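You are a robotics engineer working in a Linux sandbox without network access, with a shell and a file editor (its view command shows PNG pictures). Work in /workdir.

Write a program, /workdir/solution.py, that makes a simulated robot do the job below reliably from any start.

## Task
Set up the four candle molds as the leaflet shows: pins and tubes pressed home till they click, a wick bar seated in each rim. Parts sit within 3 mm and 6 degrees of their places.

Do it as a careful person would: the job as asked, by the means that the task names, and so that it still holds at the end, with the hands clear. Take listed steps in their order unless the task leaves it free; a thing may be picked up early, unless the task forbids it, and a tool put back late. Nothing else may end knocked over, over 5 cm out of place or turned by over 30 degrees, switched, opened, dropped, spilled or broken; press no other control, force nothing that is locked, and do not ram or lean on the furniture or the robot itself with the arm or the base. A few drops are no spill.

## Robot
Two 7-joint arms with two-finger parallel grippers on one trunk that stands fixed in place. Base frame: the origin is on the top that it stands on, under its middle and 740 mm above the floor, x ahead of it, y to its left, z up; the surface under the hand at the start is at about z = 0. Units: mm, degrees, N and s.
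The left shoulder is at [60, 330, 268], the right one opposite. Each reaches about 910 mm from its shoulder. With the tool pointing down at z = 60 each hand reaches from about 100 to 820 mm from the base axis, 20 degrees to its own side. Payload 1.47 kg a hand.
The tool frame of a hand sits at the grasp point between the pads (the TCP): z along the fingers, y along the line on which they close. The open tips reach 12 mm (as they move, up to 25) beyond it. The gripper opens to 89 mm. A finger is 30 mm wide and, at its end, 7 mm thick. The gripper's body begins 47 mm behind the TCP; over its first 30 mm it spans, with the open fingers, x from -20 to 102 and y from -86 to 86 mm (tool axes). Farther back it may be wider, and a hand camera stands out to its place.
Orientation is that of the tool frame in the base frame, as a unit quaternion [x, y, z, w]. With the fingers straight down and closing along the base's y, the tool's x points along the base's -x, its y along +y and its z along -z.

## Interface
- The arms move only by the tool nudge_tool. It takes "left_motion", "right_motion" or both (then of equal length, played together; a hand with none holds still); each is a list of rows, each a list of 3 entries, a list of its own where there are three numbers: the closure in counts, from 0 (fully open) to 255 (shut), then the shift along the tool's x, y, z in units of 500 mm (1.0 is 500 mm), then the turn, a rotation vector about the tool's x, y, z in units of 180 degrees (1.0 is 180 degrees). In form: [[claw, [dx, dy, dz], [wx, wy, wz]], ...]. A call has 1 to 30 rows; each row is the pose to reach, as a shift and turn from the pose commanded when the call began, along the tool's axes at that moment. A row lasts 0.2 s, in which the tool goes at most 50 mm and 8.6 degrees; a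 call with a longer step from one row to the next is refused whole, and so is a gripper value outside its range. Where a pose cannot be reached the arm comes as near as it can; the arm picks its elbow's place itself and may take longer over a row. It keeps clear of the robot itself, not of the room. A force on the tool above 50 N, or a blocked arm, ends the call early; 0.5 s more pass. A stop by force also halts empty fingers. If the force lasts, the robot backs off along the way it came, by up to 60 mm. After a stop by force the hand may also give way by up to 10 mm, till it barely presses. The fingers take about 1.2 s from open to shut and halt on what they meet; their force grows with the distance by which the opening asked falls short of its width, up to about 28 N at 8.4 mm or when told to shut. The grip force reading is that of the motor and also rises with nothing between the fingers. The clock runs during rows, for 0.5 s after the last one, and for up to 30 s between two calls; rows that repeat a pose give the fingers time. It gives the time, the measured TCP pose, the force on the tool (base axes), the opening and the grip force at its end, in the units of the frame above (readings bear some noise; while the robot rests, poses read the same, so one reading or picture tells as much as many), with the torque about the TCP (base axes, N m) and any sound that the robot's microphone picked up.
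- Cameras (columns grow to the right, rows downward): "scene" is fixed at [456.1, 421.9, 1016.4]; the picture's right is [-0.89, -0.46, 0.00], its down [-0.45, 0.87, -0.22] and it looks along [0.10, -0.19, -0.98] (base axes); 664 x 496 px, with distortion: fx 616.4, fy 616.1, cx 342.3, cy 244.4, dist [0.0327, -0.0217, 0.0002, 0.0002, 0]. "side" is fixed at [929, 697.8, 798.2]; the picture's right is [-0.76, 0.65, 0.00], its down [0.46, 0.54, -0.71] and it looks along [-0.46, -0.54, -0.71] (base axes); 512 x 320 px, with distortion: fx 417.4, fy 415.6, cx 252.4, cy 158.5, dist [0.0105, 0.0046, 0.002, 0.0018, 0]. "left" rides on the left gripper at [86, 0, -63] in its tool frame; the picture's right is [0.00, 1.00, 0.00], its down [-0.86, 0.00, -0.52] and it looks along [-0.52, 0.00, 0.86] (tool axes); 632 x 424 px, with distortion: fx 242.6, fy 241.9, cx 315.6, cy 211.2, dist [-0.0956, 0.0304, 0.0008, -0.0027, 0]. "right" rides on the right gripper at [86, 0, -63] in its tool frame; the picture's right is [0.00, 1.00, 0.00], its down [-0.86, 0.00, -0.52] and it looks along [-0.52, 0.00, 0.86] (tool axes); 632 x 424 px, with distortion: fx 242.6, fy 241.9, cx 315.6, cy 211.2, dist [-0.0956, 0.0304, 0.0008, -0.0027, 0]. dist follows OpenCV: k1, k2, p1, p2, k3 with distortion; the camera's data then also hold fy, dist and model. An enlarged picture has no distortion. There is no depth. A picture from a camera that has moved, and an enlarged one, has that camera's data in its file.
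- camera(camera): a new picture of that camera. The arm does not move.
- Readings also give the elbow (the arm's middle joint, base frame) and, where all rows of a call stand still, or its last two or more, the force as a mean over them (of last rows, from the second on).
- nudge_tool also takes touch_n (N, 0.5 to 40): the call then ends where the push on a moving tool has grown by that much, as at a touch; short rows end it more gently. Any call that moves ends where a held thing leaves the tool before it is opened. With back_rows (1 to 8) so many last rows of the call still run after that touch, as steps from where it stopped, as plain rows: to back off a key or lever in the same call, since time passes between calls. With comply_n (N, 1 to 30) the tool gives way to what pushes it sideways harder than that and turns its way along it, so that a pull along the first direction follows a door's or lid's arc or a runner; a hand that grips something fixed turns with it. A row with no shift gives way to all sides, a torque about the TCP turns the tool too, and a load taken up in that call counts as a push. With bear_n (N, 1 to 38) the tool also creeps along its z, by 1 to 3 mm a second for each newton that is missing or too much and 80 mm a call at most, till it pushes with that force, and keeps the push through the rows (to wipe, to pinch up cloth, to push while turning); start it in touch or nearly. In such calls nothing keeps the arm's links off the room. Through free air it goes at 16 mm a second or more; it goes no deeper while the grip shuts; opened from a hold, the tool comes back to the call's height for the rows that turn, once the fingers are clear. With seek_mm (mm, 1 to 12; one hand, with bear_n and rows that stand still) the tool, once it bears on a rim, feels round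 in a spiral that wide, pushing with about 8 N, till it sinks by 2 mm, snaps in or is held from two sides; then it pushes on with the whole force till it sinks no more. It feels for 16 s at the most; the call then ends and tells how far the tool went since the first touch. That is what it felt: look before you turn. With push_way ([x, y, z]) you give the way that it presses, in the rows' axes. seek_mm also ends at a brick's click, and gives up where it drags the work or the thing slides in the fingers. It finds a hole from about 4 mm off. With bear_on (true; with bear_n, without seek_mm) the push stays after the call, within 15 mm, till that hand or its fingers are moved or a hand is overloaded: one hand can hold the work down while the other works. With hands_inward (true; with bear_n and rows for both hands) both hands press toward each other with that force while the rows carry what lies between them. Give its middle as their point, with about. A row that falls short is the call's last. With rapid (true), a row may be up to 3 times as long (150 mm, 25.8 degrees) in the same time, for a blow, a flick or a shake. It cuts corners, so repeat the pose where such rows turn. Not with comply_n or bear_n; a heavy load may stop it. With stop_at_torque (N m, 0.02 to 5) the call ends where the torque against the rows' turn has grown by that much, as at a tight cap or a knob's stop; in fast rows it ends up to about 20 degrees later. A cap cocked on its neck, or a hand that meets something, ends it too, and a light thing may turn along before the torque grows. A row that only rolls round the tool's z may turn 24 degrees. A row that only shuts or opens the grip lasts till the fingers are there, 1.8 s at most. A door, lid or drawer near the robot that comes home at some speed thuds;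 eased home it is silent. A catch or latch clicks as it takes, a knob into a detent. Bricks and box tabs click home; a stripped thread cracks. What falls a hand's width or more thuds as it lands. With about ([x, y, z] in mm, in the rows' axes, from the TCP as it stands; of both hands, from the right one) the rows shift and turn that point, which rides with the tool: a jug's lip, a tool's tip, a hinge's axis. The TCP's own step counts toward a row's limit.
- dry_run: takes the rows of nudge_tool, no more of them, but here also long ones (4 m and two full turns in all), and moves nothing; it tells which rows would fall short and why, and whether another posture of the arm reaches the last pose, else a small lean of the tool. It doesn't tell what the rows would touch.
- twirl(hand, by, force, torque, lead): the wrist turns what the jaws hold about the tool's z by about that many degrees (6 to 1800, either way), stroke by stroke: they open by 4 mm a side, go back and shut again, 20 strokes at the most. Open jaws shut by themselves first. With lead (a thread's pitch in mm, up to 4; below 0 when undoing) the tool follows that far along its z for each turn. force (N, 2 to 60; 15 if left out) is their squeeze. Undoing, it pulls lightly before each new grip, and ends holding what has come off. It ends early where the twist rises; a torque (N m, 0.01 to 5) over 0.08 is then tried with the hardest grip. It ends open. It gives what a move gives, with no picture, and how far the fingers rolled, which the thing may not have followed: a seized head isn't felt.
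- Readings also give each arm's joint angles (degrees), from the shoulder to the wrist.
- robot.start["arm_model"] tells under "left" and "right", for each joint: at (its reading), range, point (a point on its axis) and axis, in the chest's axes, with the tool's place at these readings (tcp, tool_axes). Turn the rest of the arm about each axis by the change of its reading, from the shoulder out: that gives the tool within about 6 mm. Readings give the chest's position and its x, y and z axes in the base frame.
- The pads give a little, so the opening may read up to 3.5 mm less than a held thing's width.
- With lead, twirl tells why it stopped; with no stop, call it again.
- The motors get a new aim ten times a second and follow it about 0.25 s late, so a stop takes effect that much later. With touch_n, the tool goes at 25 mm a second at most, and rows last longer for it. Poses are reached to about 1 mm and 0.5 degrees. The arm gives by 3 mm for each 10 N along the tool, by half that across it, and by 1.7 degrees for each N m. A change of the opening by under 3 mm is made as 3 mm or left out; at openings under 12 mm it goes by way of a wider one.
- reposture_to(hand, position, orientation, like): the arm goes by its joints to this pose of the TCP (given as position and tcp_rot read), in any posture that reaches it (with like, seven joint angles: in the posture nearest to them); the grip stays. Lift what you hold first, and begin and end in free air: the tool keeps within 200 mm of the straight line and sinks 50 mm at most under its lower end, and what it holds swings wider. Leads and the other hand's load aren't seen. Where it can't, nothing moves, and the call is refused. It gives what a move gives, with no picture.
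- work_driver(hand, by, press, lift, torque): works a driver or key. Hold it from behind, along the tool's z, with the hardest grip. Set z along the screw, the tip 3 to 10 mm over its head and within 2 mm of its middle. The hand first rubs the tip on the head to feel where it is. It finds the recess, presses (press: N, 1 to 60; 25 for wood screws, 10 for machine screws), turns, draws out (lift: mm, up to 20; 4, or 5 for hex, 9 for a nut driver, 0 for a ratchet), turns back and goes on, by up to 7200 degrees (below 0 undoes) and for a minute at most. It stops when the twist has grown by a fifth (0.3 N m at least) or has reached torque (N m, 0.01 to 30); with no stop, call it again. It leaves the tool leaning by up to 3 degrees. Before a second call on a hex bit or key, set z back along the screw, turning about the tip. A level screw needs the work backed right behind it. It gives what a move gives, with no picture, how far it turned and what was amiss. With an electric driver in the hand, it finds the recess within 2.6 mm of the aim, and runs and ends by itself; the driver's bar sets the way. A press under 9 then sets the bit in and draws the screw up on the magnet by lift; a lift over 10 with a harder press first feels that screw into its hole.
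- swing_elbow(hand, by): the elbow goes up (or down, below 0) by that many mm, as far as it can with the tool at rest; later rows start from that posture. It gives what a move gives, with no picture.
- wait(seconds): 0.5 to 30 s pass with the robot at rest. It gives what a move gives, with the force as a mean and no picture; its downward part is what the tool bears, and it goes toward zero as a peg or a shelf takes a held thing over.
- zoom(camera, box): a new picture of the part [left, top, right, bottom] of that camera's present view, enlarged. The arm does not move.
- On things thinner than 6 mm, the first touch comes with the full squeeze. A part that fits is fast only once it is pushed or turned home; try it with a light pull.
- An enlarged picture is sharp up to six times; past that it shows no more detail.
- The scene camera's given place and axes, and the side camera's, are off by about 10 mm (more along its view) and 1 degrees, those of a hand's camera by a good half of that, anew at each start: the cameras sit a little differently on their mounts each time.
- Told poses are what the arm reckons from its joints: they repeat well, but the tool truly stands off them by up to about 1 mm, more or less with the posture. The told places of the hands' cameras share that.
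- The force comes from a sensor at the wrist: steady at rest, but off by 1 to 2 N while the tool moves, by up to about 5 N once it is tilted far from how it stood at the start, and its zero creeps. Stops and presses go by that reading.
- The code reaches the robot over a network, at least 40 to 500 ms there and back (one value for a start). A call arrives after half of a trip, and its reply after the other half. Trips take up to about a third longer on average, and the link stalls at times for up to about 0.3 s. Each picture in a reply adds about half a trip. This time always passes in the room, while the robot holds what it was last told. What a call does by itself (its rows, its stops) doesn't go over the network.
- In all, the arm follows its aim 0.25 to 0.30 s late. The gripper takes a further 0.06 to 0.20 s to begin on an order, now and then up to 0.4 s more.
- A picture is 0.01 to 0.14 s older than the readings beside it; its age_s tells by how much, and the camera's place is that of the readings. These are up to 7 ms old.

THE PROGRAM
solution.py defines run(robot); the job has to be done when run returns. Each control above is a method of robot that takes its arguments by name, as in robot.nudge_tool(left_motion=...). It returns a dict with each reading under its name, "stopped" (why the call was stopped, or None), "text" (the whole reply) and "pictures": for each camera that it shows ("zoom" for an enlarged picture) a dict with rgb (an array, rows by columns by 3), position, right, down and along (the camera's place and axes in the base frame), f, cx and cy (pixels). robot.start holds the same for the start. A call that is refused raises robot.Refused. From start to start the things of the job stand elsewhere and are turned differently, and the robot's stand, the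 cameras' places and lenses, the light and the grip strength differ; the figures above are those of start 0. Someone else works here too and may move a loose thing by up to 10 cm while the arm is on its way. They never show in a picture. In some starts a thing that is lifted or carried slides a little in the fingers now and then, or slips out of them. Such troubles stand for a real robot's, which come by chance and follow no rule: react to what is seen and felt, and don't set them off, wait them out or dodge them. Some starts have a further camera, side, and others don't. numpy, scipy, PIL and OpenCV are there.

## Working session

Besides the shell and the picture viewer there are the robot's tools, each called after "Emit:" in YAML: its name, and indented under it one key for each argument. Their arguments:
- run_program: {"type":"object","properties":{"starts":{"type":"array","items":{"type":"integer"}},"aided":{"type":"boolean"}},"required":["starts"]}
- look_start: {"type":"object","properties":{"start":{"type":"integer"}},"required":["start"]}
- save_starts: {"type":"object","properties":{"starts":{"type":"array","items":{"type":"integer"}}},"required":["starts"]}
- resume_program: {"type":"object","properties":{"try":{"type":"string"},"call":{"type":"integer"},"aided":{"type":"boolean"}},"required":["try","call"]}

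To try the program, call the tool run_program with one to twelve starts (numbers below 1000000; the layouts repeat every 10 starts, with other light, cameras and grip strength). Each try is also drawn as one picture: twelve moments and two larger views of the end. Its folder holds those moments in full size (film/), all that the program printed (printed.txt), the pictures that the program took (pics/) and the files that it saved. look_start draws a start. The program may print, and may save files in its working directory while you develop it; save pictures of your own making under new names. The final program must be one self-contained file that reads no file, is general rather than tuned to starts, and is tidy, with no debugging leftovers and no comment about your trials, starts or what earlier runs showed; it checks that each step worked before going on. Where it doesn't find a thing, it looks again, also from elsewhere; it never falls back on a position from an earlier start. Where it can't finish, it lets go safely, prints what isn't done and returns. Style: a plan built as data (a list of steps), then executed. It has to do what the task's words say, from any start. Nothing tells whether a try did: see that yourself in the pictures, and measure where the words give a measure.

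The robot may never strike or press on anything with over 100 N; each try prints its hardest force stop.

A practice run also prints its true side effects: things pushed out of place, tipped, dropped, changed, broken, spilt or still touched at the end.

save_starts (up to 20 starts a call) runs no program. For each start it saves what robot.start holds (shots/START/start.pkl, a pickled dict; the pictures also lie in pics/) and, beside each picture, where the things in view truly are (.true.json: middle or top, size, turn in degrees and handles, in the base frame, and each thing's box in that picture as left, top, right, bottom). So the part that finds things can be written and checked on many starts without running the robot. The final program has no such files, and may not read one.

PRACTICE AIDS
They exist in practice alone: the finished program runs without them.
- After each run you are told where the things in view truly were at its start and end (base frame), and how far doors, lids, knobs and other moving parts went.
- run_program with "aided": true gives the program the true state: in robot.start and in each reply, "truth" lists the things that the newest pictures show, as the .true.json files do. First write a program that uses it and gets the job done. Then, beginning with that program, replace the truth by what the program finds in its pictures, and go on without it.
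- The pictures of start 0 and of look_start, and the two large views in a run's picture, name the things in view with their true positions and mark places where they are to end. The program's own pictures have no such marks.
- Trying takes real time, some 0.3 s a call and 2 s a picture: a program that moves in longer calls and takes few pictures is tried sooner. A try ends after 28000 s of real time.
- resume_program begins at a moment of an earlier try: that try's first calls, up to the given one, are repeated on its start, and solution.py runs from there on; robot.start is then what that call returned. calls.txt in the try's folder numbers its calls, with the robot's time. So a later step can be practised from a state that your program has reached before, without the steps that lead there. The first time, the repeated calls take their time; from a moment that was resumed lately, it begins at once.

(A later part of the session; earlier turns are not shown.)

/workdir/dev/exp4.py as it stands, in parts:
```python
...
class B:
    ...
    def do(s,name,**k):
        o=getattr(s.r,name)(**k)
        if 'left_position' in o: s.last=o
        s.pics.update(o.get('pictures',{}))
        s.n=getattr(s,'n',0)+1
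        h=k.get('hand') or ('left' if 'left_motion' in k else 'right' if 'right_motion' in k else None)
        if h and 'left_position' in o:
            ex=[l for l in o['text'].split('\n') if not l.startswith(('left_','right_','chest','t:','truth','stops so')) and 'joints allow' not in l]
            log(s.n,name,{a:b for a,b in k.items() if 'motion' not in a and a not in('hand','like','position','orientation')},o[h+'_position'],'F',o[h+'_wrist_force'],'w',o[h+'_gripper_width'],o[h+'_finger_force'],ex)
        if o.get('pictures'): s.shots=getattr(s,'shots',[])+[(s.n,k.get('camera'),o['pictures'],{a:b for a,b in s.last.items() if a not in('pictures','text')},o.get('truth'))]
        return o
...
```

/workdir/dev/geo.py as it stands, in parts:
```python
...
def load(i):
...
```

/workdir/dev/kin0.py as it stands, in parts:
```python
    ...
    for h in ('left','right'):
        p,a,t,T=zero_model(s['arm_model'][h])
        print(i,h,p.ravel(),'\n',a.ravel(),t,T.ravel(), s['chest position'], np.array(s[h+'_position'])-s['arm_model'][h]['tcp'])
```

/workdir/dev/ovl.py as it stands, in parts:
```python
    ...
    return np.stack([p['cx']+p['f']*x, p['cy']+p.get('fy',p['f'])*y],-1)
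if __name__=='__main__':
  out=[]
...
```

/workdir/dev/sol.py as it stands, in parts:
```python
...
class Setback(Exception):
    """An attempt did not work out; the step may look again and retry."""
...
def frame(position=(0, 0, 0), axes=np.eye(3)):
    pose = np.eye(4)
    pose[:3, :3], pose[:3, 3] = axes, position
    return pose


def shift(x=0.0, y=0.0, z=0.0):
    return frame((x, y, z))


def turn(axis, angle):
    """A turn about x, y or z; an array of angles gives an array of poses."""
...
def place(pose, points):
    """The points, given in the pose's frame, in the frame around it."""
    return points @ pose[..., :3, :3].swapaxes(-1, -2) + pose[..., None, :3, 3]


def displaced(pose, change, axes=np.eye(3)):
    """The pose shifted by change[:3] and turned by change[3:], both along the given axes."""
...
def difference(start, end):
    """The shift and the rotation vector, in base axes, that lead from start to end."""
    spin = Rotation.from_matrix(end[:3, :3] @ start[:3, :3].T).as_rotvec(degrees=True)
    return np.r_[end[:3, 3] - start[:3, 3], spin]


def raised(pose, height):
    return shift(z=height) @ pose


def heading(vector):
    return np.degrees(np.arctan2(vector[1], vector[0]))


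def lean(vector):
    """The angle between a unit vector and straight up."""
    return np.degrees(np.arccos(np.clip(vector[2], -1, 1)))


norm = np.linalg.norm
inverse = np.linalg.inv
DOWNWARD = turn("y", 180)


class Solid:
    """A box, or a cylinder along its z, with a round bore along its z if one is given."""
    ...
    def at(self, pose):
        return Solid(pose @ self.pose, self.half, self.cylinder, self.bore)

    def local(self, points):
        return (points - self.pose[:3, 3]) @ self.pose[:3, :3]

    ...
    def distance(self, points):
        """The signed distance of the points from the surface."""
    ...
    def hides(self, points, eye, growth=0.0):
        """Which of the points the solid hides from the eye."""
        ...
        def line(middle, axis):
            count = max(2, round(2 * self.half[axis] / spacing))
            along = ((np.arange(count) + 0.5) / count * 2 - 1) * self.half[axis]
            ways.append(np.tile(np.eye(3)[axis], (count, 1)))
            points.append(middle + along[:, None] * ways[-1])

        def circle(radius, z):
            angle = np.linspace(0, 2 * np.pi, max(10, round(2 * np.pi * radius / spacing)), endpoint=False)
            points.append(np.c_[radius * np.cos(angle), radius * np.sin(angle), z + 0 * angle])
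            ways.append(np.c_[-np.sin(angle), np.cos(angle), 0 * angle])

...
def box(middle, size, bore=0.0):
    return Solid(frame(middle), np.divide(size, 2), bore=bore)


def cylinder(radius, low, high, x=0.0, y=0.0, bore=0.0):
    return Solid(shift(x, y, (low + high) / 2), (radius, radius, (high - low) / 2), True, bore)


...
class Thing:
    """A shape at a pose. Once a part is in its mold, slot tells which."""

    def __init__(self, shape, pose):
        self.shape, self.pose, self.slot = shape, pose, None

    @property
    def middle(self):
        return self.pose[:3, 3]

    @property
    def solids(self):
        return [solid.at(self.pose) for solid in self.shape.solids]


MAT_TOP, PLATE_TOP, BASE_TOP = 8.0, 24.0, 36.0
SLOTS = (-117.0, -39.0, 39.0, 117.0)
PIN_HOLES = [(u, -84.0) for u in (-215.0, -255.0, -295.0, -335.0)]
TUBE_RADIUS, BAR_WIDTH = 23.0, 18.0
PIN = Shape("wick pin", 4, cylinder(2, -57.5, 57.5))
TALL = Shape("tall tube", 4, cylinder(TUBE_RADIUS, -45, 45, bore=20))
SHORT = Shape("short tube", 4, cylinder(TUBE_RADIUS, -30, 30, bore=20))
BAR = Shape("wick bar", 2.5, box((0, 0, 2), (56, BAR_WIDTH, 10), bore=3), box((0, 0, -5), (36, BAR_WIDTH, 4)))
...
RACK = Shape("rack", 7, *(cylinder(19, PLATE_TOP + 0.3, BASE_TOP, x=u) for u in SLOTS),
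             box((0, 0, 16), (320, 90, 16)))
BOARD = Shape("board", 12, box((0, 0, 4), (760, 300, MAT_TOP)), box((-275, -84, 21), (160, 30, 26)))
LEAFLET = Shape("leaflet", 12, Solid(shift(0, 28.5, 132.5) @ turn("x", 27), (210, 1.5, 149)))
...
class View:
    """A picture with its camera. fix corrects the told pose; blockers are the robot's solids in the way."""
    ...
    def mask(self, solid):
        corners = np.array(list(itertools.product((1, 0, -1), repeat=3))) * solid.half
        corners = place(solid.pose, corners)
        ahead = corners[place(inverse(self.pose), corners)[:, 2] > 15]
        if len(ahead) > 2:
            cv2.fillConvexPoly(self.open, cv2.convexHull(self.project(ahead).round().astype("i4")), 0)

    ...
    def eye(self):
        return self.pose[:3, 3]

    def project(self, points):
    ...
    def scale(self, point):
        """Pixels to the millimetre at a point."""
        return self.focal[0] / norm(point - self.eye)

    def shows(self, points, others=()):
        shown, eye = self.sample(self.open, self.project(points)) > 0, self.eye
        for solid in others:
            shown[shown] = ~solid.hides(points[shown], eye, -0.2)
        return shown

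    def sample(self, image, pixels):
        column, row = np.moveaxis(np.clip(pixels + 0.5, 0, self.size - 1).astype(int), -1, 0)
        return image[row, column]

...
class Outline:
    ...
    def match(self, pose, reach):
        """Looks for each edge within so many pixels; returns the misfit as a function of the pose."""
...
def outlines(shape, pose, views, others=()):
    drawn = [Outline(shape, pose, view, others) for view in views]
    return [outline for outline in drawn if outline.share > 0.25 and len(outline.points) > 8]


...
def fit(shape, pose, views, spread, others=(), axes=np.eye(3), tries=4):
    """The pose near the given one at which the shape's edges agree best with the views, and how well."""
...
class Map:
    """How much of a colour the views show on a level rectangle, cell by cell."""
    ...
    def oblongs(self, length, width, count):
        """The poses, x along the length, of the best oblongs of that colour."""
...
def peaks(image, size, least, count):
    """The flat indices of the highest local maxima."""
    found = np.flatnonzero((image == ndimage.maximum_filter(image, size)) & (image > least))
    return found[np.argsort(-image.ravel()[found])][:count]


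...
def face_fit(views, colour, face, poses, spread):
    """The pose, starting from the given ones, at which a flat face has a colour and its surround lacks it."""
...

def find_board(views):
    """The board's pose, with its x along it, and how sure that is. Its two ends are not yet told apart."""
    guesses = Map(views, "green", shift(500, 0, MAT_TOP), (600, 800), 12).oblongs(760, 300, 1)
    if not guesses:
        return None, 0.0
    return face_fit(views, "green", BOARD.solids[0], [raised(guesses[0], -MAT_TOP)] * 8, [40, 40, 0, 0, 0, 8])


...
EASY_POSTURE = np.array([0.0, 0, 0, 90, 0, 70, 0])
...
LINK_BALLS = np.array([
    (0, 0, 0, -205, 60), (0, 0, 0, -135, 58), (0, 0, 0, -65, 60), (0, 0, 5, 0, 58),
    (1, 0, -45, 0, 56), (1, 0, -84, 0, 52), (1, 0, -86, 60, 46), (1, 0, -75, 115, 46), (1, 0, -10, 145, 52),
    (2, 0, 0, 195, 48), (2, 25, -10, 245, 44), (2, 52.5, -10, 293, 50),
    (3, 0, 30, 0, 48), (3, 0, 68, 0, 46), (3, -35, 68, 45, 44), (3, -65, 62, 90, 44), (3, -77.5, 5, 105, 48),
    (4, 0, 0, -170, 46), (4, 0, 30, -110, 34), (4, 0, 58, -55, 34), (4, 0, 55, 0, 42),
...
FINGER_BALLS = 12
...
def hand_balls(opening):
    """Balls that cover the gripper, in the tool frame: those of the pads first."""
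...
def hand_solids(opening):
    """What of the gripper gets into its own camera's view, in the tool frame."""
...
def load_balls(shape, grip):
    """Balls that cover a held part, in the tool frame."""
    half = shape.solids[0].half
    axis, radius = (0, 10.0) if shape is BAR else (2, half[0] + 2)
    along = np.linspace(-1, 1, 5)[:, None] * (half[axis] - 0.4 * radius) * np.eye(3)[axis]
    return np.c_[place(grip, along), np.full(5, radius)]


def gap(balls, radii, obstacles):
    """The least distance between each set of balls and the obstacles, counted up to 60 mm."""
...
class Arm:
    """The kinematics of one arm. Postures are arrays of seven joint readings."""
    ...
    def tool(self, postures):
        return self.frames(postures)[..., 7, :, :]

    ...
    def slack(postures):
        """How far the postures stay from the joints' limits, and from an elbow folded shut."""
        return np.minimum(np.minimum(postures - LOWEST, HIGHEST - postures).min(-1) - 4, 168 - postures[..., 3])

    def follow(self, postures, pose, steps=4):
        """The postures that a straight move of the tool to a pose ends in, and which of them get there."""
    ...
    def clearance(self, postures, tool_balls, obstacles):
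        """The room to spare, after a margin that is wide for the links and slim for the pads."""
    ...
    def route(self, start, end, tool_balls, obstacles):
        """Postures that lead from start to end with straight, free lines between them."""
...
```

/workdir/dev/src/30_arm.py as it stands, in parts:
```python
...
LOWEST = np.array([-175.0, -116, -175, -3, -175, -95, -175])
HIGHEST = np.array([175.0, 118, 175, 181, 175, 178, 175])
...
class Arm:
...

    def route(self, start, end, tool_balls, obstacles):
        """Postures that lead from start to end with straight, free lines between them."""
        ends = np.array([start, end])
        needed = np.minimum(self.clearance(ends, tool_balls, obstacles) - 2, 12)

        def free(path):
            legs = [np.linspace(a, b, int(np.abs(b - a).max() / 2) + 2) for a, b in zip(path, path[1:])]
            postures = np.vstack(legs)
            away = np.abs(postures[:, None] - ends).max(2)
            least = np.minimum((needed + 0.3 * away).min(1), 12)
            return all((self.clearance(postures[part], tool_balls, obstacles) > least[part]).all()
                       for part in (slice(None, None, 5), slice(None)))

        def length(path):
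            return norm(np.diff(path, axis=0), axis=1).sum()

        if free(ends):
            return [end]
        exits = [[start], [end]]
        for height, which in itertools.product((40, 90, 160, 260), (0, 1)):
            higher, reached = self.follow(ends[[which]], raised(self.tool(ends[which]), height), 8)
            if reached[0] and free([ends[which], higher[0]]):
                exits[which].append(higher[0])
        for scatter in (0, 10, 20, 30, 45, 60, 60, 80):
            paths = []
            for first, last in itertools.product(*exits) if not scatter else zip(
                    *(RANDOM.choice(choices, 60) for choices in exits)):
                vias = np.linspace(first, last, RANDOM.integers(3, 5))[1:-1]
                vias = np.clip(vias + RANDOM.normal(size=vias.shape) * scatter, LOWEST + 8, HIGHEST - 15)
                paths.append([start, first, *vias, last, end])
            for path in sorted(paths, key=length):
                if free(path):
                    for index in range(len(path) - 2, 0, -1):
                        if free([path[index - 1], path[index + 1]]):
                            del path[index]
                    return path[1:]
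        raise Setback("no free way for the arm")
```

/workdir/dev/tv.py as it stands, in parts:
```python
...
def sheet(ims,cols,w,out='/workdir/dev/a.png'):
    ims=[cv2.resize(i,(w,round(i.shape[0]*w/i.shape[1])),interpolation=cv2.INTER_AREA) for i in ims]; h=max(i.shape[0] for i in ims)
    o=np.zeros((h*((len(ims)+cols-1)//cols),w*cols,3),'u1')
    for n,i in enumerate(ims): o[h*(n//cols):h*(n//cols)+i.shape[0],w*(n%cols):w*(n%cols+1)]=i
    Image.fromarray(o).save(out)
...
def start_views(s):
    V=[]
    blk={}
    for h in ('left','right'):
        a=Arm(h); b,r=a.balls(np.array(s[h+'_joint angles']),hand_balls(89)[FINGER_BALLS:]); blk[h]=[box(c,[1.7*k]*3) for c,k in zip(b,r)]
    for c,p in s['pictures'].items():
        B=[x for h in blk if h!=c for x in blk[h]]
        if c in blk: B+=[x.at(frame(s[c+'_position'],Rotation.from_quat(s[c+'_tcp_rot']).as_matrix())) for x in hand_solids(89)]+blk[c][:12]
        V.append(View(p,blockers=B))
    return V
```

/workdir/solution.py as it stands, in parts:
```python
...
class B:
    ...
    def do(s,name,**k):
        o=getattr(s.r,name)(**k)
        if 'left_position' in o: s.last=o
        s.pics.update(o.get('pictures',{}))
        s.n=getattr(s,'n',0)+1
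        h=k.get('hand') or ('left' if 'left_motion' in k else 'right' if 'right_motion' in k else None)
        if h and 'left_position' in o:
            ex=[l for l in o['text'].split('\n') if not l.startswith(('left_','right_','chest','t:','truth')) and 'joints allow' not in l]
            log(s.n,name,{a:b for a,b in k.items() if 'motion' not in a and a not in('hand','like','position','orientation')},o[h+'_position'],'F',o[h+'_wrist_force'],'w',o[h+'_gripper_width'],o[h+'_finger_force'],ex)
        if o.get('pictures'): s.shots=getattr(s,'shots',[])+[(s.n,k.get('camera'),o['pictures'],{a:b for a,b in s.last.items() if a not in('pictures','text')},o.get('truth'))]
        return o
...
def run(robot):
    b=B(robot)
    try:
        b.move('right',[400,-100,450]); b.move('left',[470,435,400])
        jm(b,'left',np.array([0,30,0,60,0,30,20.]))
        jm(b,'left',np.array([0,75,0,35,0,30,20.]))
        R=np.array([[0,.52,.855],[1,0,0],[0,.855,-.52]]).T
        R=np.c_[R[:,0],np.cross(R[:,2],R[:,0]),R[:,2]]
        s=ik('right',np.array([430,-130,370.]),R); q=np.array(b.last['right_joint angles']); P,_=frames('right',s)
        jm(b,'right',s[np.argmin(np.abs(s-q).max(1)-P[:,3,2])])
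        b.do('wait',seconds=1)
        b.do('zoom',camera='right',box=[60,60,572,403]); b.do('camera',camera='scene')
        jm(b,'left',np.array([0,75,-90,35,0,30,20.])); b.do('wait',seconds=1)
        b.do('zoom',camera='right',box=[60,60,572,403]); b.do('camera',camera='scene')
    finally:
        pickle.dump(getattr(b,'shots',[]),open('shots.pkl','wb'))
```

```bash
cd /workdir/dev/src; cat > 40_hand.py <<'E'


# ---------------------------------------------------------------- moving and sensing

class Link:
    """The robot, with its latest readings and a count of the clicks that it has heard."""

    def __init__(self, robot):
        self.robot, self.readings, self.clicks = robot, robot.start, 0

    def call(self, control, **arguments):
        reply = getattr(self.robot, control)(**arguments)
        if "left_position" in reply:
            self.readings = reply
        heard = [line for line in reply["text"].splitlines() if line.startswith("heard")]
        self.clicks += any("snap" in line or "click" in line for line in heard)
        return reply


class Hand:
    """One arm with its gripper and camera. load is the held part and grip its pose in the tool frame."""

    def __init__(self, link, side):
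        self.link, self.side, self.arm = link, side, Arm(side)
        self.claw, self.load, self.grip = 0, None, None
        picture = link.robot.start["pictures"][side]
        self.picture = {key: value for key, value in picture.items() if key != "rgb"}
        self.first_view = View(picture)
        self.mount = inverse(self.pose) @ self.first_view.told
        self.fix, self.calibrated = np.eye(4), False

    def reading(self, name):
        return np.array(self.link.readings[f"{self.side}_{name}"], float)

    @property
    def pose(self):
        return frame(self.reading("position"), Rotation.from_quat(self.reading("tcp_rot")).as_matrix())

    @property
    def posture(self):
        return self.reading("joint angles")

    @property
    def opening(self):
        return float(self.reading("gripper_width"))

    def tool_balls(self):
        balls = hand_balls(self.opening)
        return np.vstack([balls, load_balls(self.load.shape, self.grip)]) if self.load else balls

    def body(self):
        """The whole arm as cubes, for the other arm to avoid and for cameras to ignore."""
        centres, radii = self.arm.balls(self.posture, self.tool_balls()[FINGER_BALLS:])
        return [box(centre, [1.8 * radius] * 3) for centre, radius in zip(centres, radii)]

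    def checked(self, reply):
        """Raises if the held part is gone or the hand ran into something; tells whether the call was stopped."""
        if self.load:
            self.load.pose = self.pose @ self.grip
            if self.opening < (2 if self.load.shape is PIN else 8):
                self.load.lost, self.load = True, None
                raise Setback("the part slipped out of the fingers")
        return bool(reply["stopped"])

    def nudge(self, change, step=20.0, rest=1, **options):
        """Shifts and turns the tool by a change given in base axes; tells whether it was stopped."""
        axes = self.pose[:3, :3]
        offset, spin = change[:3] @ axes, change[3:] @ axes
        count = int(np.clip(np.ceil(max(norm(offset) / step, norm(spin) / 6)), 1, 30 - rest))
        rows = [[self.claw, (offset * share / 500).tolist(), (spin * share / 180).tolist()]
                for share in np.minimum(np.arange(1, count + rest + 1) / count, 1)]
        try:
            return self.checked(self.link.call("nudge_tool", **{f"{self.side}_motion": rows}, **options))
        except self.link.robot.Refused as refusal:
            raise Setback(f"a move was refused: {refusal}") from None

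    def move(self, pose, step=20.0):
        """A straight move through free air."""
        for _ in range(3):
            if not self.nudge(difference(self.pose, pose), step):
                return
            if norm(self.reading("wrist_force")) > 15:
                break
        raise Setback("the hand met something on its way")

    def settle(self, pose, within=0.3):
        """Takes out what the joints' friction leaves of the way to a pose."""
        for _ in range(4):
            error = difference(self.pose, pose)
            if norm(error[:2]) < within and abs(error[2]) < 1 and norm(error[3:]) < 0.3:
                return
            self.nudge(error, rest=2)

    def feel(self, pose, force=5.0, step=5.0):
        """A straight move that ends at a touch; tells whether it touched."""
        return self.nudge(difference(self.pose, pose), step, touch_n=force)

    def set_opening(self, width):
        self.claw = round(np.interp(width, [0, 6, 18.9, 32.8, 44, 57.1, 72.1, 88.7],
                                    [255, 240, 200, 160, 128, 90, 50, 0]))
        for _ in range(2):
            if not self.nudge(np.zeros(6), rest=0):
                return

    def release(self, width):
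        part, self.load = self.load, None
        self.set_opening(width)
        return part

    def travel(self, end, obstacles):
        """Goes to a posture by the joints, in legs short enough for the arm to take them straight."""
        for corner in self.arm.route(self.posture, end, self.tool_balls(), obstacles):
            start = self.posture
            count = int(np.abs(corner - start).max() / 45) + 1
            for posture in np.linspace(start, corner, count + 1)[1:]:
                self.leg(posture)

    def leg(self, posture):
        pose, way = self.arm.tool(posture), np.abs(posture - self.posture).max()
        if way < 0.5:
            return
        try:
            reply = self.link.call("reposture_to", hand=self.side, position=pose[:3, 3].tolist(), like=posture.tolist(),
                                   orientation=Rotation.from_matrix(pose[:3, :3]).as_quat().tolist())
        except self.link.robot.Refused:
            if way < 12:
                return self.move(pose)
            self.leg((self.posture + posture) / 2)
            if np.abs(posture - self.posture).max() > 0.8 * way:
                raise Setback("the arm does not take the planned way") from None
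            return self.leg(posture)
        if self.checked(reply) and norm(difference(self.pose, pose)[:3]) > 5:
            raise Setback("the arm met something on its way")

    def look(self, around=None, margin=12.0):
        """A picture from rest; given points, an enlarged one of the part that holds them."""
        self.checked(self.link.call("wait", seconds=0.5))
        if around is None:
            picture = self.link.call("camera", camera=self.side)["pictures"][self.side]
        else:
            picture = self.link.call("zoom", camera=self.side, box=self.window(around, margin))["pictures"]["zoom"]
        view = View(picture, self.fix)
        view.tool = view.told @ inverse(self.mount)
        for solid in hand_solids(self.opening):
            view.mask(solid.at(view.tool))
        return view

    def window(self, points, margin):
        lens = self.first_view
        pixels = lens.project(place(lens.told @ inverse(self.pose @ self.mount @ self.fix), points))
        low, high = pixels.min(0) - margin, pixels.max(0) + margin
        half = np.clip(((high - low) / lens.size).max(), 0.2, 1) * lens.size / 2
        middle = np.clip((low + high) / 2, half, lens.size - half)
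        return np.r_[np.ceil(middle - half), np.floor(middle + half)].astype(int).tolist()
E
sed -i '/self.picture = {key/d' 40_hand.py
python3 - <<'E'
p='10_geometry.py'; s=open(p).read()
s=s.replace('''"""A shape at a pose. Once a part is in its mold, slot tells which."""

    def __init__(self, shape, pose):
        self.shape, self.pose, self.slot = shape, pose, None
''','''"""A shape at a pose. slot is the mold that a part is in; a lost part has to be looked for."""

    def __init__(self, shape, pose):
        self.shape, self.pose, self.slot, self.lost = shape, pose, None, False
''')
s=s.replace('''        return [solid.at(self.pose) for solid in self.shape.solids]
''','''        return [solid.at(self.pose) for solid in self.shape.solids]

    @property
    def corners(self):
        return np.vstack([place(solid.pose, CORNERS * solid.half) for solid in self.solids])
''')
s=s.replace('''DOWNWARD = turn("y", 180)
''','''DOWNWARD = turn("y", 180)
CORNERS = np.array(list(itertools.product((1, -1), repeat=3)))
''')
s=s.replace('''    def local(self, points):''','''    def grown(self, growth):
        return Solid(self.pose, self.half + growth, self.cylinder)

    def local(self, points):''')
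open(p,'w').write(s)
p='25_finding.py'; s=open(p).read()
i=s.index('def find_board')
s=s[:i]+'''def find_layout(views):
    """The rough poses of the board, the rack and the leaflet, or None where the views do not show them."""
    guesses = Map(views, "green", shift(500, 0, MAT_TOP), (600, 800), 12).oblongs(760, 300, 1)
    if not guesses:
        return None
    board, merit = face_fit(views, "green", BOARD.solids[0], [raised(guesses[0], -MAT_TOP)] * 8, [40, 40, 0, 0, 0, 8])
    plate = box((0, 0, PLATE_TOP), (320, 90, 0))
    rack, _ = face_fit(views, "grey", plate, [board @ shift(y=side) for side in (50, -50) * 4], [20, 20, 0, 0, 0, 4])
    if (inverse(board) @ rack)[1, 3] > 0:
        board, rack = board @ turn("z", 180), rack @ turn("z", 180)
    guesses = [board @ shift(along, -310) for along in range(-250, 251, 25)]
    leaflet, _ = face_fit(views, "grey", LEAFLET.solids[0], guesses, [30, 30, 0, 0, 0, 13])
    return (board, rack, leaflet) if merit > 0.5 else None


def calibrate(views, rack):
    """The correction of a hand camera's told pose, and the rack's pose, that reconcile all its views."""
    fitted = [(view, *fit(RACK, rack, [view], [9, 9, 4, 0.7, 0.7, 2])) for view in views]
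    fitted = [(view, pose) for view, pose, score in fitted if score > 0.3]
    if len(fitted) < 4:
        raise Setback("the rack is not seen clearly enough to gauge the camera")
    prior = np.array([6, 6, 6, 1, 1, 1, 30, 30, 0.3, 0.1, 0.1, 5])
    change = np.zeros(12)

    def apply(values):
        for view in views:
            view.fix = displaced(np.eye(4), values[:6])
        return displaced(rack, values[6:])

    def errors(values):
        pose = apply(values)
        return np.concatenate([misfit(pose) for misfit in misfits] + [values / prior * 2])

    for reach in (2, 3, 2, 1.5):
        misfits = [outline.match(pose, reach) for view, pose in fitted for outline in outlines(RACK, pose, [view])]
        change = least_squares(errors, change, loss="soft_l1", f_scale=0.4, x_scale=prior).x
        fitted = [(view, apply(change)) for view, _ in fitted]
    return views[0].fix, apply(change)


def level_axes(thing):
    """Axes along a lying thing, across it and up; the base's own for a rod that stands."""
    along = thing.pose[:3, 0 if thing.shape is BAR else 2]
    if abs(along[2]) > 0.8:
        return np.eye(3)
    across = np.cross([0, 0, 1], along) / np.hypot(*along[:2])
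    return np.c_[along, across, np.cross(along, across)]


def standing(thing):
    return thing.shape is not BAR and abs(thing.pose[2, 2]) > 0.8


def refit(thing, views, travel, sink, tilt, others=(), tries=4):
    """Fits a resting thing that may be off by so many mm sideways and in height, and so many degrees in tilt."""
    spin = 8.0 if thing.shape is not PIN else 3.0
    turns = (tilt, tilt, 0) if standing(thing) else (2 * tilt if thing.shape is BAR else 0, tilt, spin)
    return fit(thing.shape, thing.pose, views, [travel, travel, sink, *turns], others, level_axes(thing), tries)


def rim_guesses(views, shape, area, half, others):
    """Where the views show a level ring at the height of a standing tube's rim."""
    x, y = np.meshgrid(*(np.arange(-size, size + 1, 2.5) for size in half))
    middles = place(raised(area, MAT_TOP + shape.length), np.c_[x.ravel(), y.ravel(), 0 * x.ravel()])
    angle = np.radians(np.arange(0, 360, 20))
    ring, way = np.c_[np.cos(angle), np.sin(angle), 0 * angle], np.c_[-np.sin(angle), np.cos(angle), 0 * angle]
    total, count = np.zeros(x.size), np.zeros(x.size)
    for view in views:
        shown = view.shows(middles, others)
        points = middles[shown, None] + ring * 21.5
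        pixels = view.project(points)
        along = view.project(points + way) - pixels
        double = 2 * np.arctan2(along[..., 1], along[..., 0])
        field = view.sample(view.field(1.5), pixels)
        total[shown] += (field[..., 0] * np.cos(double) + field[..., 1] * np.sin(double)).mean(1)
        count += shown
    found = peaks((total / np.maximum(count, 1)).reshape(x.shape), 15, 0.25, 4)
    return [shift(*middles[i] - (0, 0, shape.length / 2)) for i in found]


def guesses_for(shape, views, area, half, others, count):
    """Groups of poses worth trying for a bar or a tube in a level rectangle."""
    if shape is BAR:
        spots = Map(views, "yellow", raised(area, 16), half, 2, others).oblongs(56, BAR_WIDTH, count)
        return [[spot @ shift(z=-2) @ turn("x", roll) for roll in (0, 90, -90, 180)] for spot in spots]
    spots = Map(views, "grey", raised(area, 32), half, 3, others).oblongs(shape.length, 2 * TUBE_RADIUS, count)
    return ([[spot @ shift(z=-2) @ turn("y", 90)] for spot in spots]
            + [[pose] for pose in rim_guesses(views, shape, area, half, others)])


def detect(shapes, views, area, half, others, count):
    """Things of those shapes in a level rectangle, the clearest first, each with its score."""
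    found = []
    for shape in shapes:
        for group in guesses_for(shape, views, area, half, others, count):
            near = sorted(views, key=lambda view: -view.scale(group[0][:3, 3]))
            near = [outline.view for outline in outlines(shape, group[0], near, others)][:4]
            fits = [refit(Thing(shape, pose), near, 4, *((1.5, 0.5) if standing(Thing(shape, pose)) else (3, 6)),
                          others, 2) for pose in group]
            pose, score = max(fits, key=lambda result: result[1])
            found.append((Thing(shape, pose), score))
    kept = []
    for thing, score in sorted(found, key=lambda item: -item[1]):
        taken = [*others, *(solid for other, _ in kept for solid in other.solids)]
        if all(solid.distance(thing.middle) > (4 if thing.shape is BAR else 12) for solid in taken):
            kept.append((thing, score))
    return kept
'''
open(p,'w').write(s)
E
cat > 50_bench.py <<'E'


# ---------------------------------------------------------------- the bench

SURROUNDINGS = [box((0, 0, -500), (6000, 6000, 1000)), cylinder(70, 0, 1200), box((-540, 0, 100), (1000, 3000, 200))]


class Bench:
    """What the robot knows of the things on the table, and how it gets about among them."""

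    def __init__(self, robot):
        self.link = Link(robot)
        self.hands = [Hand(self.link, side) for side in ("left", "right")]
        self.board = self.rack = self.leaflet = self.main = None
        self.parts, self.doubt = [], 15.0
        self.unseen = [box((900, 0, 140), (1300, 2400, 280))]

    def other(self, hand):
        return self.hands[hand is self.hands[0]]

    def solids(self, *ignored):
        """The solids of the furniture of the job and of all parts but the ignored and the held."""
        if not self.board:
            return []
        ignored += tuple(hand.load for hand in self.hands)
        things = [self.board, self.rack] + [part for part in self.parts if part not in ignored and not part.lost]
        return [solid for thing in things for solid in thing.solids] + self.leaflet.solids

    def obstacles(self, hand, *ignored):
        solids = self.solids(*ignored)
        if solids:
            solids[-1] = solids[-1].grown(self.doubt)
        near = [cube for cube in self.other(hand).body() if norm(cube.pose[:3, 3] - hand.arm.shoulder) < 1000]
        return SURROUNDINGS + self.unseen + solids + near

    def reach(self, hand, options, obstacles, hover=0.0, enough=6):
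        """The best of the options (cost, tool pose, tool balls, ...) that the hand can come down to from hover
        above it, with the posture up there; None if there is none."""
        arm, now, found = hand.arm, hand.posture, []
        for option in sorted(options, key=lambda option: option[0]):
            cost, pose, balls = option[:3]
            if len(found) >= enough or found and cost > min(entry[0] for entry in found):
                break
            postures = arm.postures(pose)
            if not len(postures) or gap(place(pose, balls[:, :3]), balls[:, 3], obstacles) < 1:
                continue
            effort = (norm((postures - now) * (1, 1, 1, 1, 0.8, 0.8, 0.5), axis=1) / 100
                      + norm((postures - EASY_POSTURE) * (0.6, 0.3, 0.6, 0, 0.6, 0.3, 0.2), axis=1) / 100
                      + np.maximum(20 - arm.slack(postures), 0) / 15)
            order = np.argsort(effort)
            order = np.r_[order[:24], order[24::4]]
            postures, effort = postures[order], effort[order]
            room = arm.clearance(postures, balls, obstacles)
            postures, effort, room = postures[room > 1], effort[room > 1], room[room > 1]
            if hover and len(postures):
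                for height in (hover / 2, hover):
                    postures, reached = arm.follow(postures, raised(pose, height), 2)
                    above = np.where(reached, arm.clearance(postures, balls, obstacles), -1)
                    room = np.minimum(room, above)
                effort = effort + np.maximum(20 - above, 0) / 20
            if (room > 1).any():
                total = np.where(room > 1, cost + effort + np.maximum(8 - room, 0) / 8, np.inf)
                found.append((total.min(), option, postures[total.argmin()]))
        return min(found, key=lambda entry: entry[0])[1:] if found else None

    def go(self, hand, posture):
        """Brings a hand to a posture, after the other hand has made way."""
        self.park(self.other(hand))
        hand.travel(posture, self.obstacles(hand))

    def park(self, hand):
        outward = np.sign(hand.arm.shoulder[1])
        posture = np.array([65 * outward, -35, 0, 125, 0, 90, 0]) * hand.arm.signs
        if np.abs(hand.posture - posture).max() > 10:
            hand.travel(posture, self.obstacles(hand))

    def view_from(self, hand, point, distance, wanted):
        """Points a hand's camera at a point. wanted(tilt, bearing) is the cost of looking from that side."""
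        balls, options = hand.tool_balls(), []
        for tilt, bearing, farther in itertools.product((-25, -10, 5, 20, 35), range(0, 360, 15), (0, 50, 110)):
            camera = frame(point) @ turn("z", bearing + 90) @ turn("x", 180 + tilt) @ shift(z=-distance - farther)
            if not any(solid.hides(point[None], camera[:3, 3], 10)[0] for solid in self.leaflet.solids):
                pose = camera @ turn("x", -8) @ inverse(hand.mount)
                options.append((wanted(tilt, bearing) + farther / 70, pose, balls, tilt, bearing))
        self.park(self.other(hand))
        choice = self.reach(hand, options, [solid.grown(12) for solid in self.obstacles(hand)], enough=12)
        if not choice:
            raise Setback("no place to look from")
        self.go(hand, choice[1])
        return choice[0][3:]

    def find_layout(self):
        """The rough layout from the first pictures, or from new ones with the arms out of the way."""
        pictures = self.link.robot.start["pictures"]
        for attempt in range(3):
            views = []
            for name, picture in pictures.items():
                blockers = [solid for hand in self.hands for solid in (
                    [solid.at(hand.pose) for solid in hand_solids(hand.opening)] if name == hand.side else hand.body())]
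                views.append(View(picture, blockers=blockers))
            layout = find_layout(views)
            if layout:
                self.board, self.rack, self.leaflet = map(Thing, (BOARD, RACK, LEAFLET), layout)
                self.main = min(self.hands, key=lambda hand: norm(hand.arm.shoulder - self.rack.middle))
                self.unseen = [box((0, 0, 65), (860, 400, 130)).at(self.board.pose)]
                return
            for hand in self.hands:
                self.park(hand) if attempt else hand.move(raised(hand.pose, 120))
            pictures = {name: self.link.call("camera", camera=name)["pictures"][name] for name in pictures}
        raise Setback("the work board is not in sight")

    def overview(self, hand):
        """Pictures of the whole board from high up."""
        views = []
        for along in (-260, 0, 260):
            point = place(self.board.pose, np.array([[along, 20, 0]]))[0]
            self.view_from(hand, point, 380, lambda tilt, bearing: abs(tilt) / 15)
            views.append(hand.look())
        return views

    def gauge_camera(self, hand, views=()):
        """Looks at the rack from several sides to learn how the camera truly sits on the hand."""
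        views, sides = list(views), []
        for tilt_wanted in (5, 35, -25, 35, 5, -25):
            def wanted(tilt, bearing):
                apart = min([abs((bearing - side + 180) % 360 - 180) for side in sides] + [75])
                return abs(tilt - tilt_wanted) / 15 - apart / 15

            sides.append(self.view_from(hand, self.rack.middle + (0, 0, BASE_TOP), 200, wanted)[1])
            views.append(hand.look())
        hand.fix, self.rack.pose = calibrate(views, self.rack.pose)
        hand.calibrated = True
        return views
E
cat > ../debug.py <<'E'


# ---------------------------------------------------------------- debugging (not in the final program)
import pickle, time as _time, traceback
np.set_printoptions(precision=1, suppress=True, linewidth=200)
_LOG = open('log.txt', 'w'); _SHOTS = []; _STATE = {'n': 0, 'truth': {}, 't0': _time.time()}
def log(*a):
    print(*a, file=_LOG); _LOG.flush()
_call = Link.call
def _logged(self, control, **k):
    _STATE['n'] += 1; n = _STATE['n']
    try:
        o = _call(self, control, **k)
    except self.robot.Refused as e:
        log(n, control, 'REFUSED', str(e)[:200], np.array(k.get('like', []))); raise
    h = k.get('hand') or ('left' if 'left_motion' in k else 'right' if 'right_motion' in k else None)
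    if h:
        ex = [l[:70] for l in o['text'].split('\n') if not l.startswith(('left_', 'right_', 'chest', 't:', 'truth', 'stops so')) and 'joints allow' not in l]
        dq = ('dq %.0f' % np.abs(np.subtract(o[h + '_joint angles'], k['like'])).max(), np.round(k['like']).astype(int)) if 'like' in k else ()
        log('  .', n, control[:5], h[0], k.get('touch_n', ''), o[h + '_position'], 'F', o[h + '_wrist_force'], 'w', o[h + '_gripper_width'], *dq, *ex)
    if o.get('pictures'):
        _SHOTS.append(dict(n=n, picture=list(o['pictures'].values())[0], camera=k.get('camera'), truth=o.get('truth'), state={a: b for a, b in self.readings.items() if a not in ('pictures', 'text', 'arm_model')}))
        log('  .', n, control, k, 'shot', len(_SHOTS) - 1)
        if o.get('truth'): _STATE['truth'] = o['truth']
    return o
Link.call = _logged
_look = Hand.look
def _look2(self, *a, **k):
    v = _look(self, *a, **k); _SHOTS[-1].update(fix=self.fix, mount=self.mount, opening=self.opening, load=self.load and (self.load.shape.name, self.grip)); v.shot = len(_SHOTS) - 1
    return v
Hand.look = _look2
def true_of(thing):
    T = [t for t in _STATE['truth'] if thing.shape.name.split()[0] in t['name'] and thing.shape.name.split()[-1] in t['name']]
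    if not T: return ''
    t = min(T, key=lambda t: norm(t['centre'] - thing.middle)); return f"T{t['centre']} y{t['yaw']} t{t['tilt']}"
def show(thing):
    a = thing.pose[:3, 0 if thing.shape not in (PIN, TALL, SHORT) else 2]
    return f"{thing.shape.name} {thing.middle} y{heading(a):.1f} t{lean(thing.pose[:3, 2]):.1f} {true_of(thing)}"
_run = run
def run(robot):
    try:
        _run(robot)
    except Exception:
        log(traceback.format_exc()); raise
    finally:
        log('real', round(_time.time() - _STATE['t0']), 'cpu', round(_time.process_time()), 'calls', _STATE['n'], 'shots', len(_SHOTS))
        for s in _SHOTS: s['picture'] = dict(s['picture'], rgb=cv2.imencode('.png', s['picture']['rgb'])[1])
        pickle.dump(_SHOTS, open('shots.pkl', 'wb'))
E
cat > 90_run.py <<'E'


def run(robot):
    b = Bench(robot); b.find_layout(); h = b.main
    log(show(b.board), show(b.rack), show(b.leaflet), h.side)
    views = b.overview(h)
    views = b.gauge_camera(h, views)
    log('fix', difference(np.eye(4), h.fix).round(2).tolist(), show(b.rack))
    _SHOTS[-1].update(fix=h.fix, layout=(b.board.pose, b.rack.pose, b.leaflet.pose))
    b.link.call('camera', camera='scene')
E
cd /workdir; cat > dev/build.sh <<'E'
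cd /workdir; cat dev/src/*.py > dev/sol.py; cat dev/sol.py dev/debug.py > solution.py
E
sh dev/build.sh; cat > dev/fake.py <<'E'
from tv import *
import sol
class Refused(Exception): pass
class Fake:
    Refused=Refused
    def __init__(s,i):
        s.start=pickle.load(open(f'/workdir/shots/{i}/start.pkl','rb')); s.o=dict(s.start); s.o['text']=''; s.o['stopped']=None; s.n=0
    def setq(s,h,q):
        T=Arm(h).tool(np.array(q)); s.o=dict(s.o); s.o[h+'_joint angles']=list(q); s.o[h+'_position']=T[:3,3].tolist(); s.o[h+'_tcp_rot']=Rotation.from_matrix(T[:3,:3]).as_quat().tolist(); s.n+=1
        return s.o
    def reposture_to(s,hand,position,orientation,like): return s.setq(hand,like)
    def wait(s,seconds): return s.o
    def camera(s,camera): return s.o
if __name__=='__main__':
  sol.calibrate=lambda v,r:(np.eye(4),r)
  for i in list(range(10))+[12,15,22,25,35]:
    f=Fake(i); t0=time.time(); b=Bench(f); b.find_layout(); h=b.main; L=[]
    vf=b.view_from
    def spy(*a):
        r=vf(*a); L.append((*r,int(h.pose[2,3]))); return r
    b.view_from=spy
    b.overview(h); b.gauge_camera(h); print(i,h.side,f.n,round(time.time()-t0,1),L)
  print(b.other(h).pose[:3],b.other(h).posture)
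E
python3 dev/fake.py
```

```text
0 left 37 1.8 [(5, 15, 282), (5, 195, 282), (5, 165, 282), (5, 75, 189), (35, 210, 183), (-25, 285, 157), (20, 135, 166), (-10, 0, 201), (-25, 30, 157)]
1 right 24 1.5 [(5, 150, 282), (5, 150, 282), (5, 165, 282), (5, 150, 189), (20, 75, 166), (-25, 225, 202), (20, 300, 166), (5, 345, 189), (-25, 270, 157)]Traceback (most recent call last):
  File "/workdir/dev/fake.py", line 22, in <module>
    b.overview(h); b.gauge_camera(h); print(i,h.side,f.n,round(time.time()-t0,1),L)
                   ~~~~~~~~~~~~~~^^^
  File "/workdir/dev/sol.py", line 1043, in gauge_camera
    sides.append(self.view_from(hand, self.rack.middle + (0, 0, BASE_TOP), 200, wanted)[1])
                 ~~~~~~~~~~~~~~^^^^^^^^^^^^^^^^^^^^^^^^^^^^^^^^^^^^^^^^^^^^^^^^^^^^^^^^
  File "/workdir/dev/fake.py", line 20, in spy
    r=vf(*a); L.append((*r,int(h.pose[2,3]))); return r
  File "/workdir/dev/sol.py", line 1003, in view_from
    self.go(hand, choice[1])
    ~~~~~~~^^^^^^^^^^^^^^^^^
  File "/workdir/dev/sol.py", line 983, in go
    hand.travel(posture, self.obstacles(hand))
    ~~~~~~~~~~~^^^^^^^^^^^^^^^^^^^^^^^^^^^^^^^
  File "/workdir/dev/sol.py", line 872, in travel
    for corner in self.arm.route(self.posture, end, self.tool_balls(), obstacles):
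                  ~~~~~~~~~~~~~~^^^^^^^^^^^^^^^^^^^^^^^^^^^^^^^^^^^^^^^^^^^^^^^^^
  File "/workdir/dev/sol.py", line 761, in route
    raise Setback("no free way for the arm")
sol.Setback: no free way for the arm
```

```bash
cd /workdir; wc -l dev/src/*; cat > dev/t4.py <<'E'
from fake import *
sol.calibrate=lambda v,r:(np.eye(4),r)
ro=Arm.route
def route(self,a,b,tb,ob):
    try: return ro(self,a,b,tb,ob)
    except Setback:
        print('FAIL',a,b,self.tool(a)[:3,3],self.tool(b)[:3,3],self.clearance(np.array([a,b]),tb,ob))
        Q=np.linspace(a,b,15); print(self.clearance(Q,tb,ob)); print(self.clearance(Q,tb,[]))
        B,r=self.balls(Q,tb)
        for k,o in enumerate(ob):
            d=(o.distance(B)-r)[:,4:]
            if d.min()<12: print(k,o.half,d.min(1),d.argmin(1)+4)
        raise
Arm.route=route
for i in (2,3,4,5,7,8,9,12,15,22,25,35):
  try:
    f=Fake(i); b=Bench(f); b.find_layout(); h=b.main; b.overview(h); b.gauge_camera(h); print(i,'ok',f.n)
  except Setback as e: print(i,e)
E
python3 dev/t4.py
```

```text
  210 dev/src/10_geometry.py
  230 dev/src/20_vision.py
  131 dev/src/25_finding.py
  190 dev/src/30_arm.py
  153 dev/src/40_hand.py
  133 dev/src/50_bench.py
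   10 dev/src/90_run.py
 1057 total
FAIL [ -34.9   36.1   49.3   81.3  -27.6   75.1 -164.1] [ 144.9  -45.5  -89.3   93.   -21.4  103.1 -120. ] [ 665.1 -329.9  215.9] [409.5 -80.5 282.9] [ 0.7 50.9]
[  0.7  -9.2 -19.8 -35.3 -47.8 -44.  -28.5 -11.9   3.1  12.1  21.4  30.5  39.3  47.3  50.9]
[60. 60. 60. 60. 60. 60. 60. 60. 60. 60. 60. 60. 60. 60. 60.]
11 [225.   16.5 164. ] [ 10.7   0.8  -9.8 -25.3 -37.8 -34.  -18.5  -1.9  13.1  22.1  31.4  40.5  49.3  56.4  60.9] [6 6 5 5 5 5 5 5 4 4 4 4 4 8 8]
2 no free way for the arm
3 ok 32
FAIL [-61.9 -18.5  33.4 121.   10.4  74.9 147.4] [132.3 -42.9 -46.7 132.2 -51.7  99.6 129. ] [ 427.8 -489.2  297. ] [280.6 -68.3 283.3] [10.8 19. ]
[ 10.8  15.7   9.4  -1.4 -12.2 -22.2 -40.7 -59.8 -65.2 -57.1 -40.1 -20.7  -8.1   8.1  19. ]
[60. 60. 60. 60. 60. 60. 60. 60. 60. 60. 60. 60. 60. 60. 60.]
11 [225.   16.5 164. ] [ 38.9  29.6  19.4   8.6  -2.2 -12.2 -30.7 -49.8 -55.2 -47.1 -30.1 -10.7   1.9  18.1  29. ] [4 4 4 4 4 4 5 5 5 5 5 6 6 4 4]
4 no free way for the arm
5 ok 28
7 ok 27
8 ok 28
9 ok 31
FAIL [ -34.9   35.9   49.1   81.3  -27.4   75.1 -164.2] [ 141.2  -44.6  -87.1   96.7  -20.4  102.  -120. ] [ 665.  -331.1  216.9] [397.3 -87.8 281.5] [-10.7  42.7]
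[-10.7 -18.7 -35.8 -51.1 -59.5 -45.5 -29.9 -13.9  -5.3   3.6  12.4  20.9  28.9  36.2  42.7]
[60. 60. 60. 60. 60. 60. 60. 60. 60. 60. 60. 60. 60. 60. 60.]
11 [225.   16.5 164. ] [ -0.7  -8.7 -25.8 -41.1 -49.5 -35.5 -19.9  -3.9   4.7  13.6  22.4  30.9  38.9  46.2  52.7] [6 5 5 5 5 5 5 4 4 4 4 4 4 4 4]
12 no free way for the arm
15 ok 29
22 ok 26
25 ok 31
35 ok 33
```

```bash
cd /workdir; python3 - <<'E'
p='dev/src/30_arm.py'; s=open(p).read()
i=s.index('    def route(')
s=s[:i]+'''    def route(self, start, end, tool_balls, obstacles):
        """Postures that lead from start to end with straight, free lines between them."""
        ends = np.array([start, end])
        allowed = self.clearance(ends, tool_balls, obstacles) - 3

        def stretch(origin, target):
            """The postures along a line for as long as it is free, and whether that is all of it."""
            postures = np.linspace(origin, target, int(np.abs(target - origin).max() / 2) + 2)
            away = np.abs(postures[:, None] - ends).max(2)
            least = np.minimum((allowed + 0.15 * away).min(1), 10)
            blocked = self.clearance(postures, tool_balls, obstacles) < least
            return (postures[:blocked.argmax()], False) if blocked.any() else (postures, True)

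        def grow(tree, target):
            path = tree[norm([path[-1] - target for path in tree], axis=1).argmin()]
            postures, arrived = stretch(path[-1], target)
            tree += [path + [posture] for posture in postures[:0:-8][::-1]]
            return tree[-1], arrived

        if stretch(start, end)[1]:
            return [end]
        trees = [[start]], [[end]]
        for attempt in range(700):
            which = attempt % 2
            if attempt < 8:
                target = self.follow(ends[[which]], raised(self.tool(ends[which]), 30 + 25 * attempt), 8)[0][0]
            else:
                target = start + RANDOM.random() * (end - start) + RANDOM.normal(size=7) * min(10 + attempt / 2, 70)
            near, _ = grow(trees[which], np.clip(target, LOWEST + 5, HIGHEST - (5, 5, 5, 14, 5, 5, 5)))
            far, joined = grow(trees[1 - which], near[-1])
            if joined:
                break
        else:
            raise Setback("no free way for the arm")
        path = (near + far[-2::-1])[::1 - 2 * which]
        for _ in range(4):
            dense = np.vstack([np.linspace(a, b, 5)[:-1] for a, b in zip(path, path[1:])] + [end])[::-1]
            path, index = [dense[0]], 0
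            while index < len(dense) - 1:
                index = next((later for later in range(len(dense) - 1, index + 1, -1)
                              if stretch(dense[index], dense[later])[1]), index + 1)
                path.append(dense[index])
            end = path[-1]
        return path[1:]
'''
open(p,'w').write(s)
E
sh dev/build.sh; time python3 dev/t4.py | cut -c1-200; python3 dev/fake.py | cut -c1-250
```

```text
FAIL [ -34.9   36.1   49.3   81.3  -27.6   75.1 -164.1] [ 144.9  -45.5  -89.3   93.   -21.4  103.1 -120. ] [ 665.1 -329.9  215.9] [409.5 -80.5 282.9] [ 0.7 50.9]
[  0.7  -9.2 -19.8 -35.3 -47.8 -44.  -28.5 -11.9   3.1  12.1  21.4  30.5  39.3  47.3  50.9]
[60. 60. 60. 60. 60. 60. 60. 60. 60. 60. 60. 60. 60. 60. 60.]
11 [225.   16.5 164. ] [ 10.7   0.8  -9.8 -25.3 -37.8 -34.  -18.5  -1.9  13.1  22.1  31.4  40.5  49.3  56.4  60.9] [6 6 5 5 5 5 5 5 4 4 4 4 4 8 8]
2 no free way for the arm
3 ok 27
FAIL [-61.9 -18.5  33.4 121.   10.4  74.9 147.4] [141.4 -38.1 -56.7 123.7 -48.9 103.3 141. ] [ 427.8 -489.2  297. ] [289.6 -55.3 283.3] [10.8 25.8]
[ 10.8  16.    6.1  -5.2 -16.4 -29.5 -49.8 -68.1 -62.8 -49.1 -29.   -8.8   3.4  14.7  25.8]
[60. 60. 60. 60. 60. 60. 60. 60. 60. 60. 60. 60. 60. 60. 60.]
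11 [225.   16.5 164. ] [ 36.9  27.   16.1   4.8  -6.4 -19.5 -39.8 -58.1 -52.8 -39.1 -19.    1.2  13.4  24.7  35.8] [4 4 4 4 4 5 5 5 5 5 5 5 4 4 4]
4 no free way for the arm
5 ok 28
7 ok 25
8 ok 27
9 ok 30
FAIL [ -34.9   35.9   49.1   81.3  -27.4   75.1 -164.2] [120.2  -9.5 -47.9 115.3 -27.   92.  138. ] [ 665.  -331.1  216.9] [277.9 -20.3 281.5] [-10.3  21.6]
[-10.3 -18.2 -31.9 -45.9 -58.  -54.9 -41.9 -28.  -14.2  -6.7   1.2   9.   16.7  24.   21.6]
[60. 60. 60. 60. 60. 60. 60. 60. 60. 60. 60. 60. 60. 60. 60.]
11 [225.   16.5 164. ] [ -0.3  -8.2 -21.9 -35.9 -48.  -44.9 -31.9 -18.   -4.2   3.3  11.2  19.   26.7  34.   40.8] [6 6 5 5 5 5 5 5 4 4 4 4 4 4 4]
12 no free way for the arm
15 ok 28
22 ok 27
25 ok 31
35 ok 30
0 left 34 2.3 [(5, 15, 282), (5, 195, 282), (5, 165, 282), (5, 75, 189), (35, 210, 183), (-25, 285, 157), (20, 135, 166), (-10, 0, 201), (-25, 30, 157)]
1 right 29 1.9 [(5, 150, 282), (5, 150, 282), (5, 165, 282), (5, 150, 189), (20, 255, 166), (-25, 330, 157), (20, 75, 166), (5, 30, 189), (-25, 195, 202)]
real	0m36.290s
user	0m36.189s
sys	0m0.269s
Traceback (most recent call last):
  File "/workdir/dev/fake.py", line 22, in <module>
    b.overview(h); b.gauge_camera(h); print(i,h.side,f.n,round(time.time()-t0,1),L)
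    ~~~~~~~~~~^^^
  File "/workdir/dev/sol.py", line 1038, in overview
    self.view_from(hand, point, 380, lambda tilt, bearing: abs(tilt) / 15)
    ~~~~~~~~~~~~~~^^^^^^^^^^^^^^^^^^^^^^^^^^^^^^^^^^^^^^^^^^^^^^^^^^^^^^^^
  File "/workdir/dev/fake.py", line 20, in spy
    r=vf(*a); L.append((*r,int(h.pose[2,3]))); return r
  File "/workdir/dev/sol.py", line 1010, in view_from
    self.go(hand, choice[1])
    ~~~~~~~^^^^^^^^^^^^^^^^^
  File "/workdir/dev/sol.py", line 990, in go
    hand.travel(posture, self.obstacles(hand))
    ~~~~~~~~~~~^^^^^^^^^^^^^^^^^^^^^^^^^^^^^^^
  File "/workdir/dev/sol.py", line 879, in travel
    for corner in self.arm.route(self.posture, end, self.tool_balls(), obstacles):
                  ~~~~~~~~~~~~~~^^^^^^^^^^^^^^^^^^^^^^^^^^^^^^^^^^^^^^^^^^^^^^^^^
  File "/workdir/dev/sol.py", line 758, in route
    raise Setback("no free way for the arm")
sol.Setback: no free way for the arm
```

```bash
cd /workdir; cat > dev/t5.py <<'E'
from tv import *
import sol
out=[]
for mirror in (1,-1):
  for i in (22,21,23):
    s=pickle.load(open(f'shots/{i}/start.pkl','rb')); v=View(s['pictures']['scene']); im=v.rgb.astype('u1').copy()
    for h in ('left','right'):
        keep=sol.LINK_BALLS.copy()
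        if h=='right': sol.LINK_BALLS[:,2]*=mirror
        B,r=Arm(h).balls(np.array(s[h+'_joint angles']),hand_balls(89)); sol.LINK_BALLS[:]=keep
        for k,(c,q) in enumerate(zip(B,r)):
            d=place(inverse(v.pose),c[None])[0,2]
            cv2.circle(im,tuple(v.project(c).astype(int).tolist()),int(q*v.focal[0]/d),(255,0,0) if h=='right' else (0,0,255),1)
    out.append(im)
sheet(out,3,600)
E
python3 dev/t5.py
```

```text
(no output)
```

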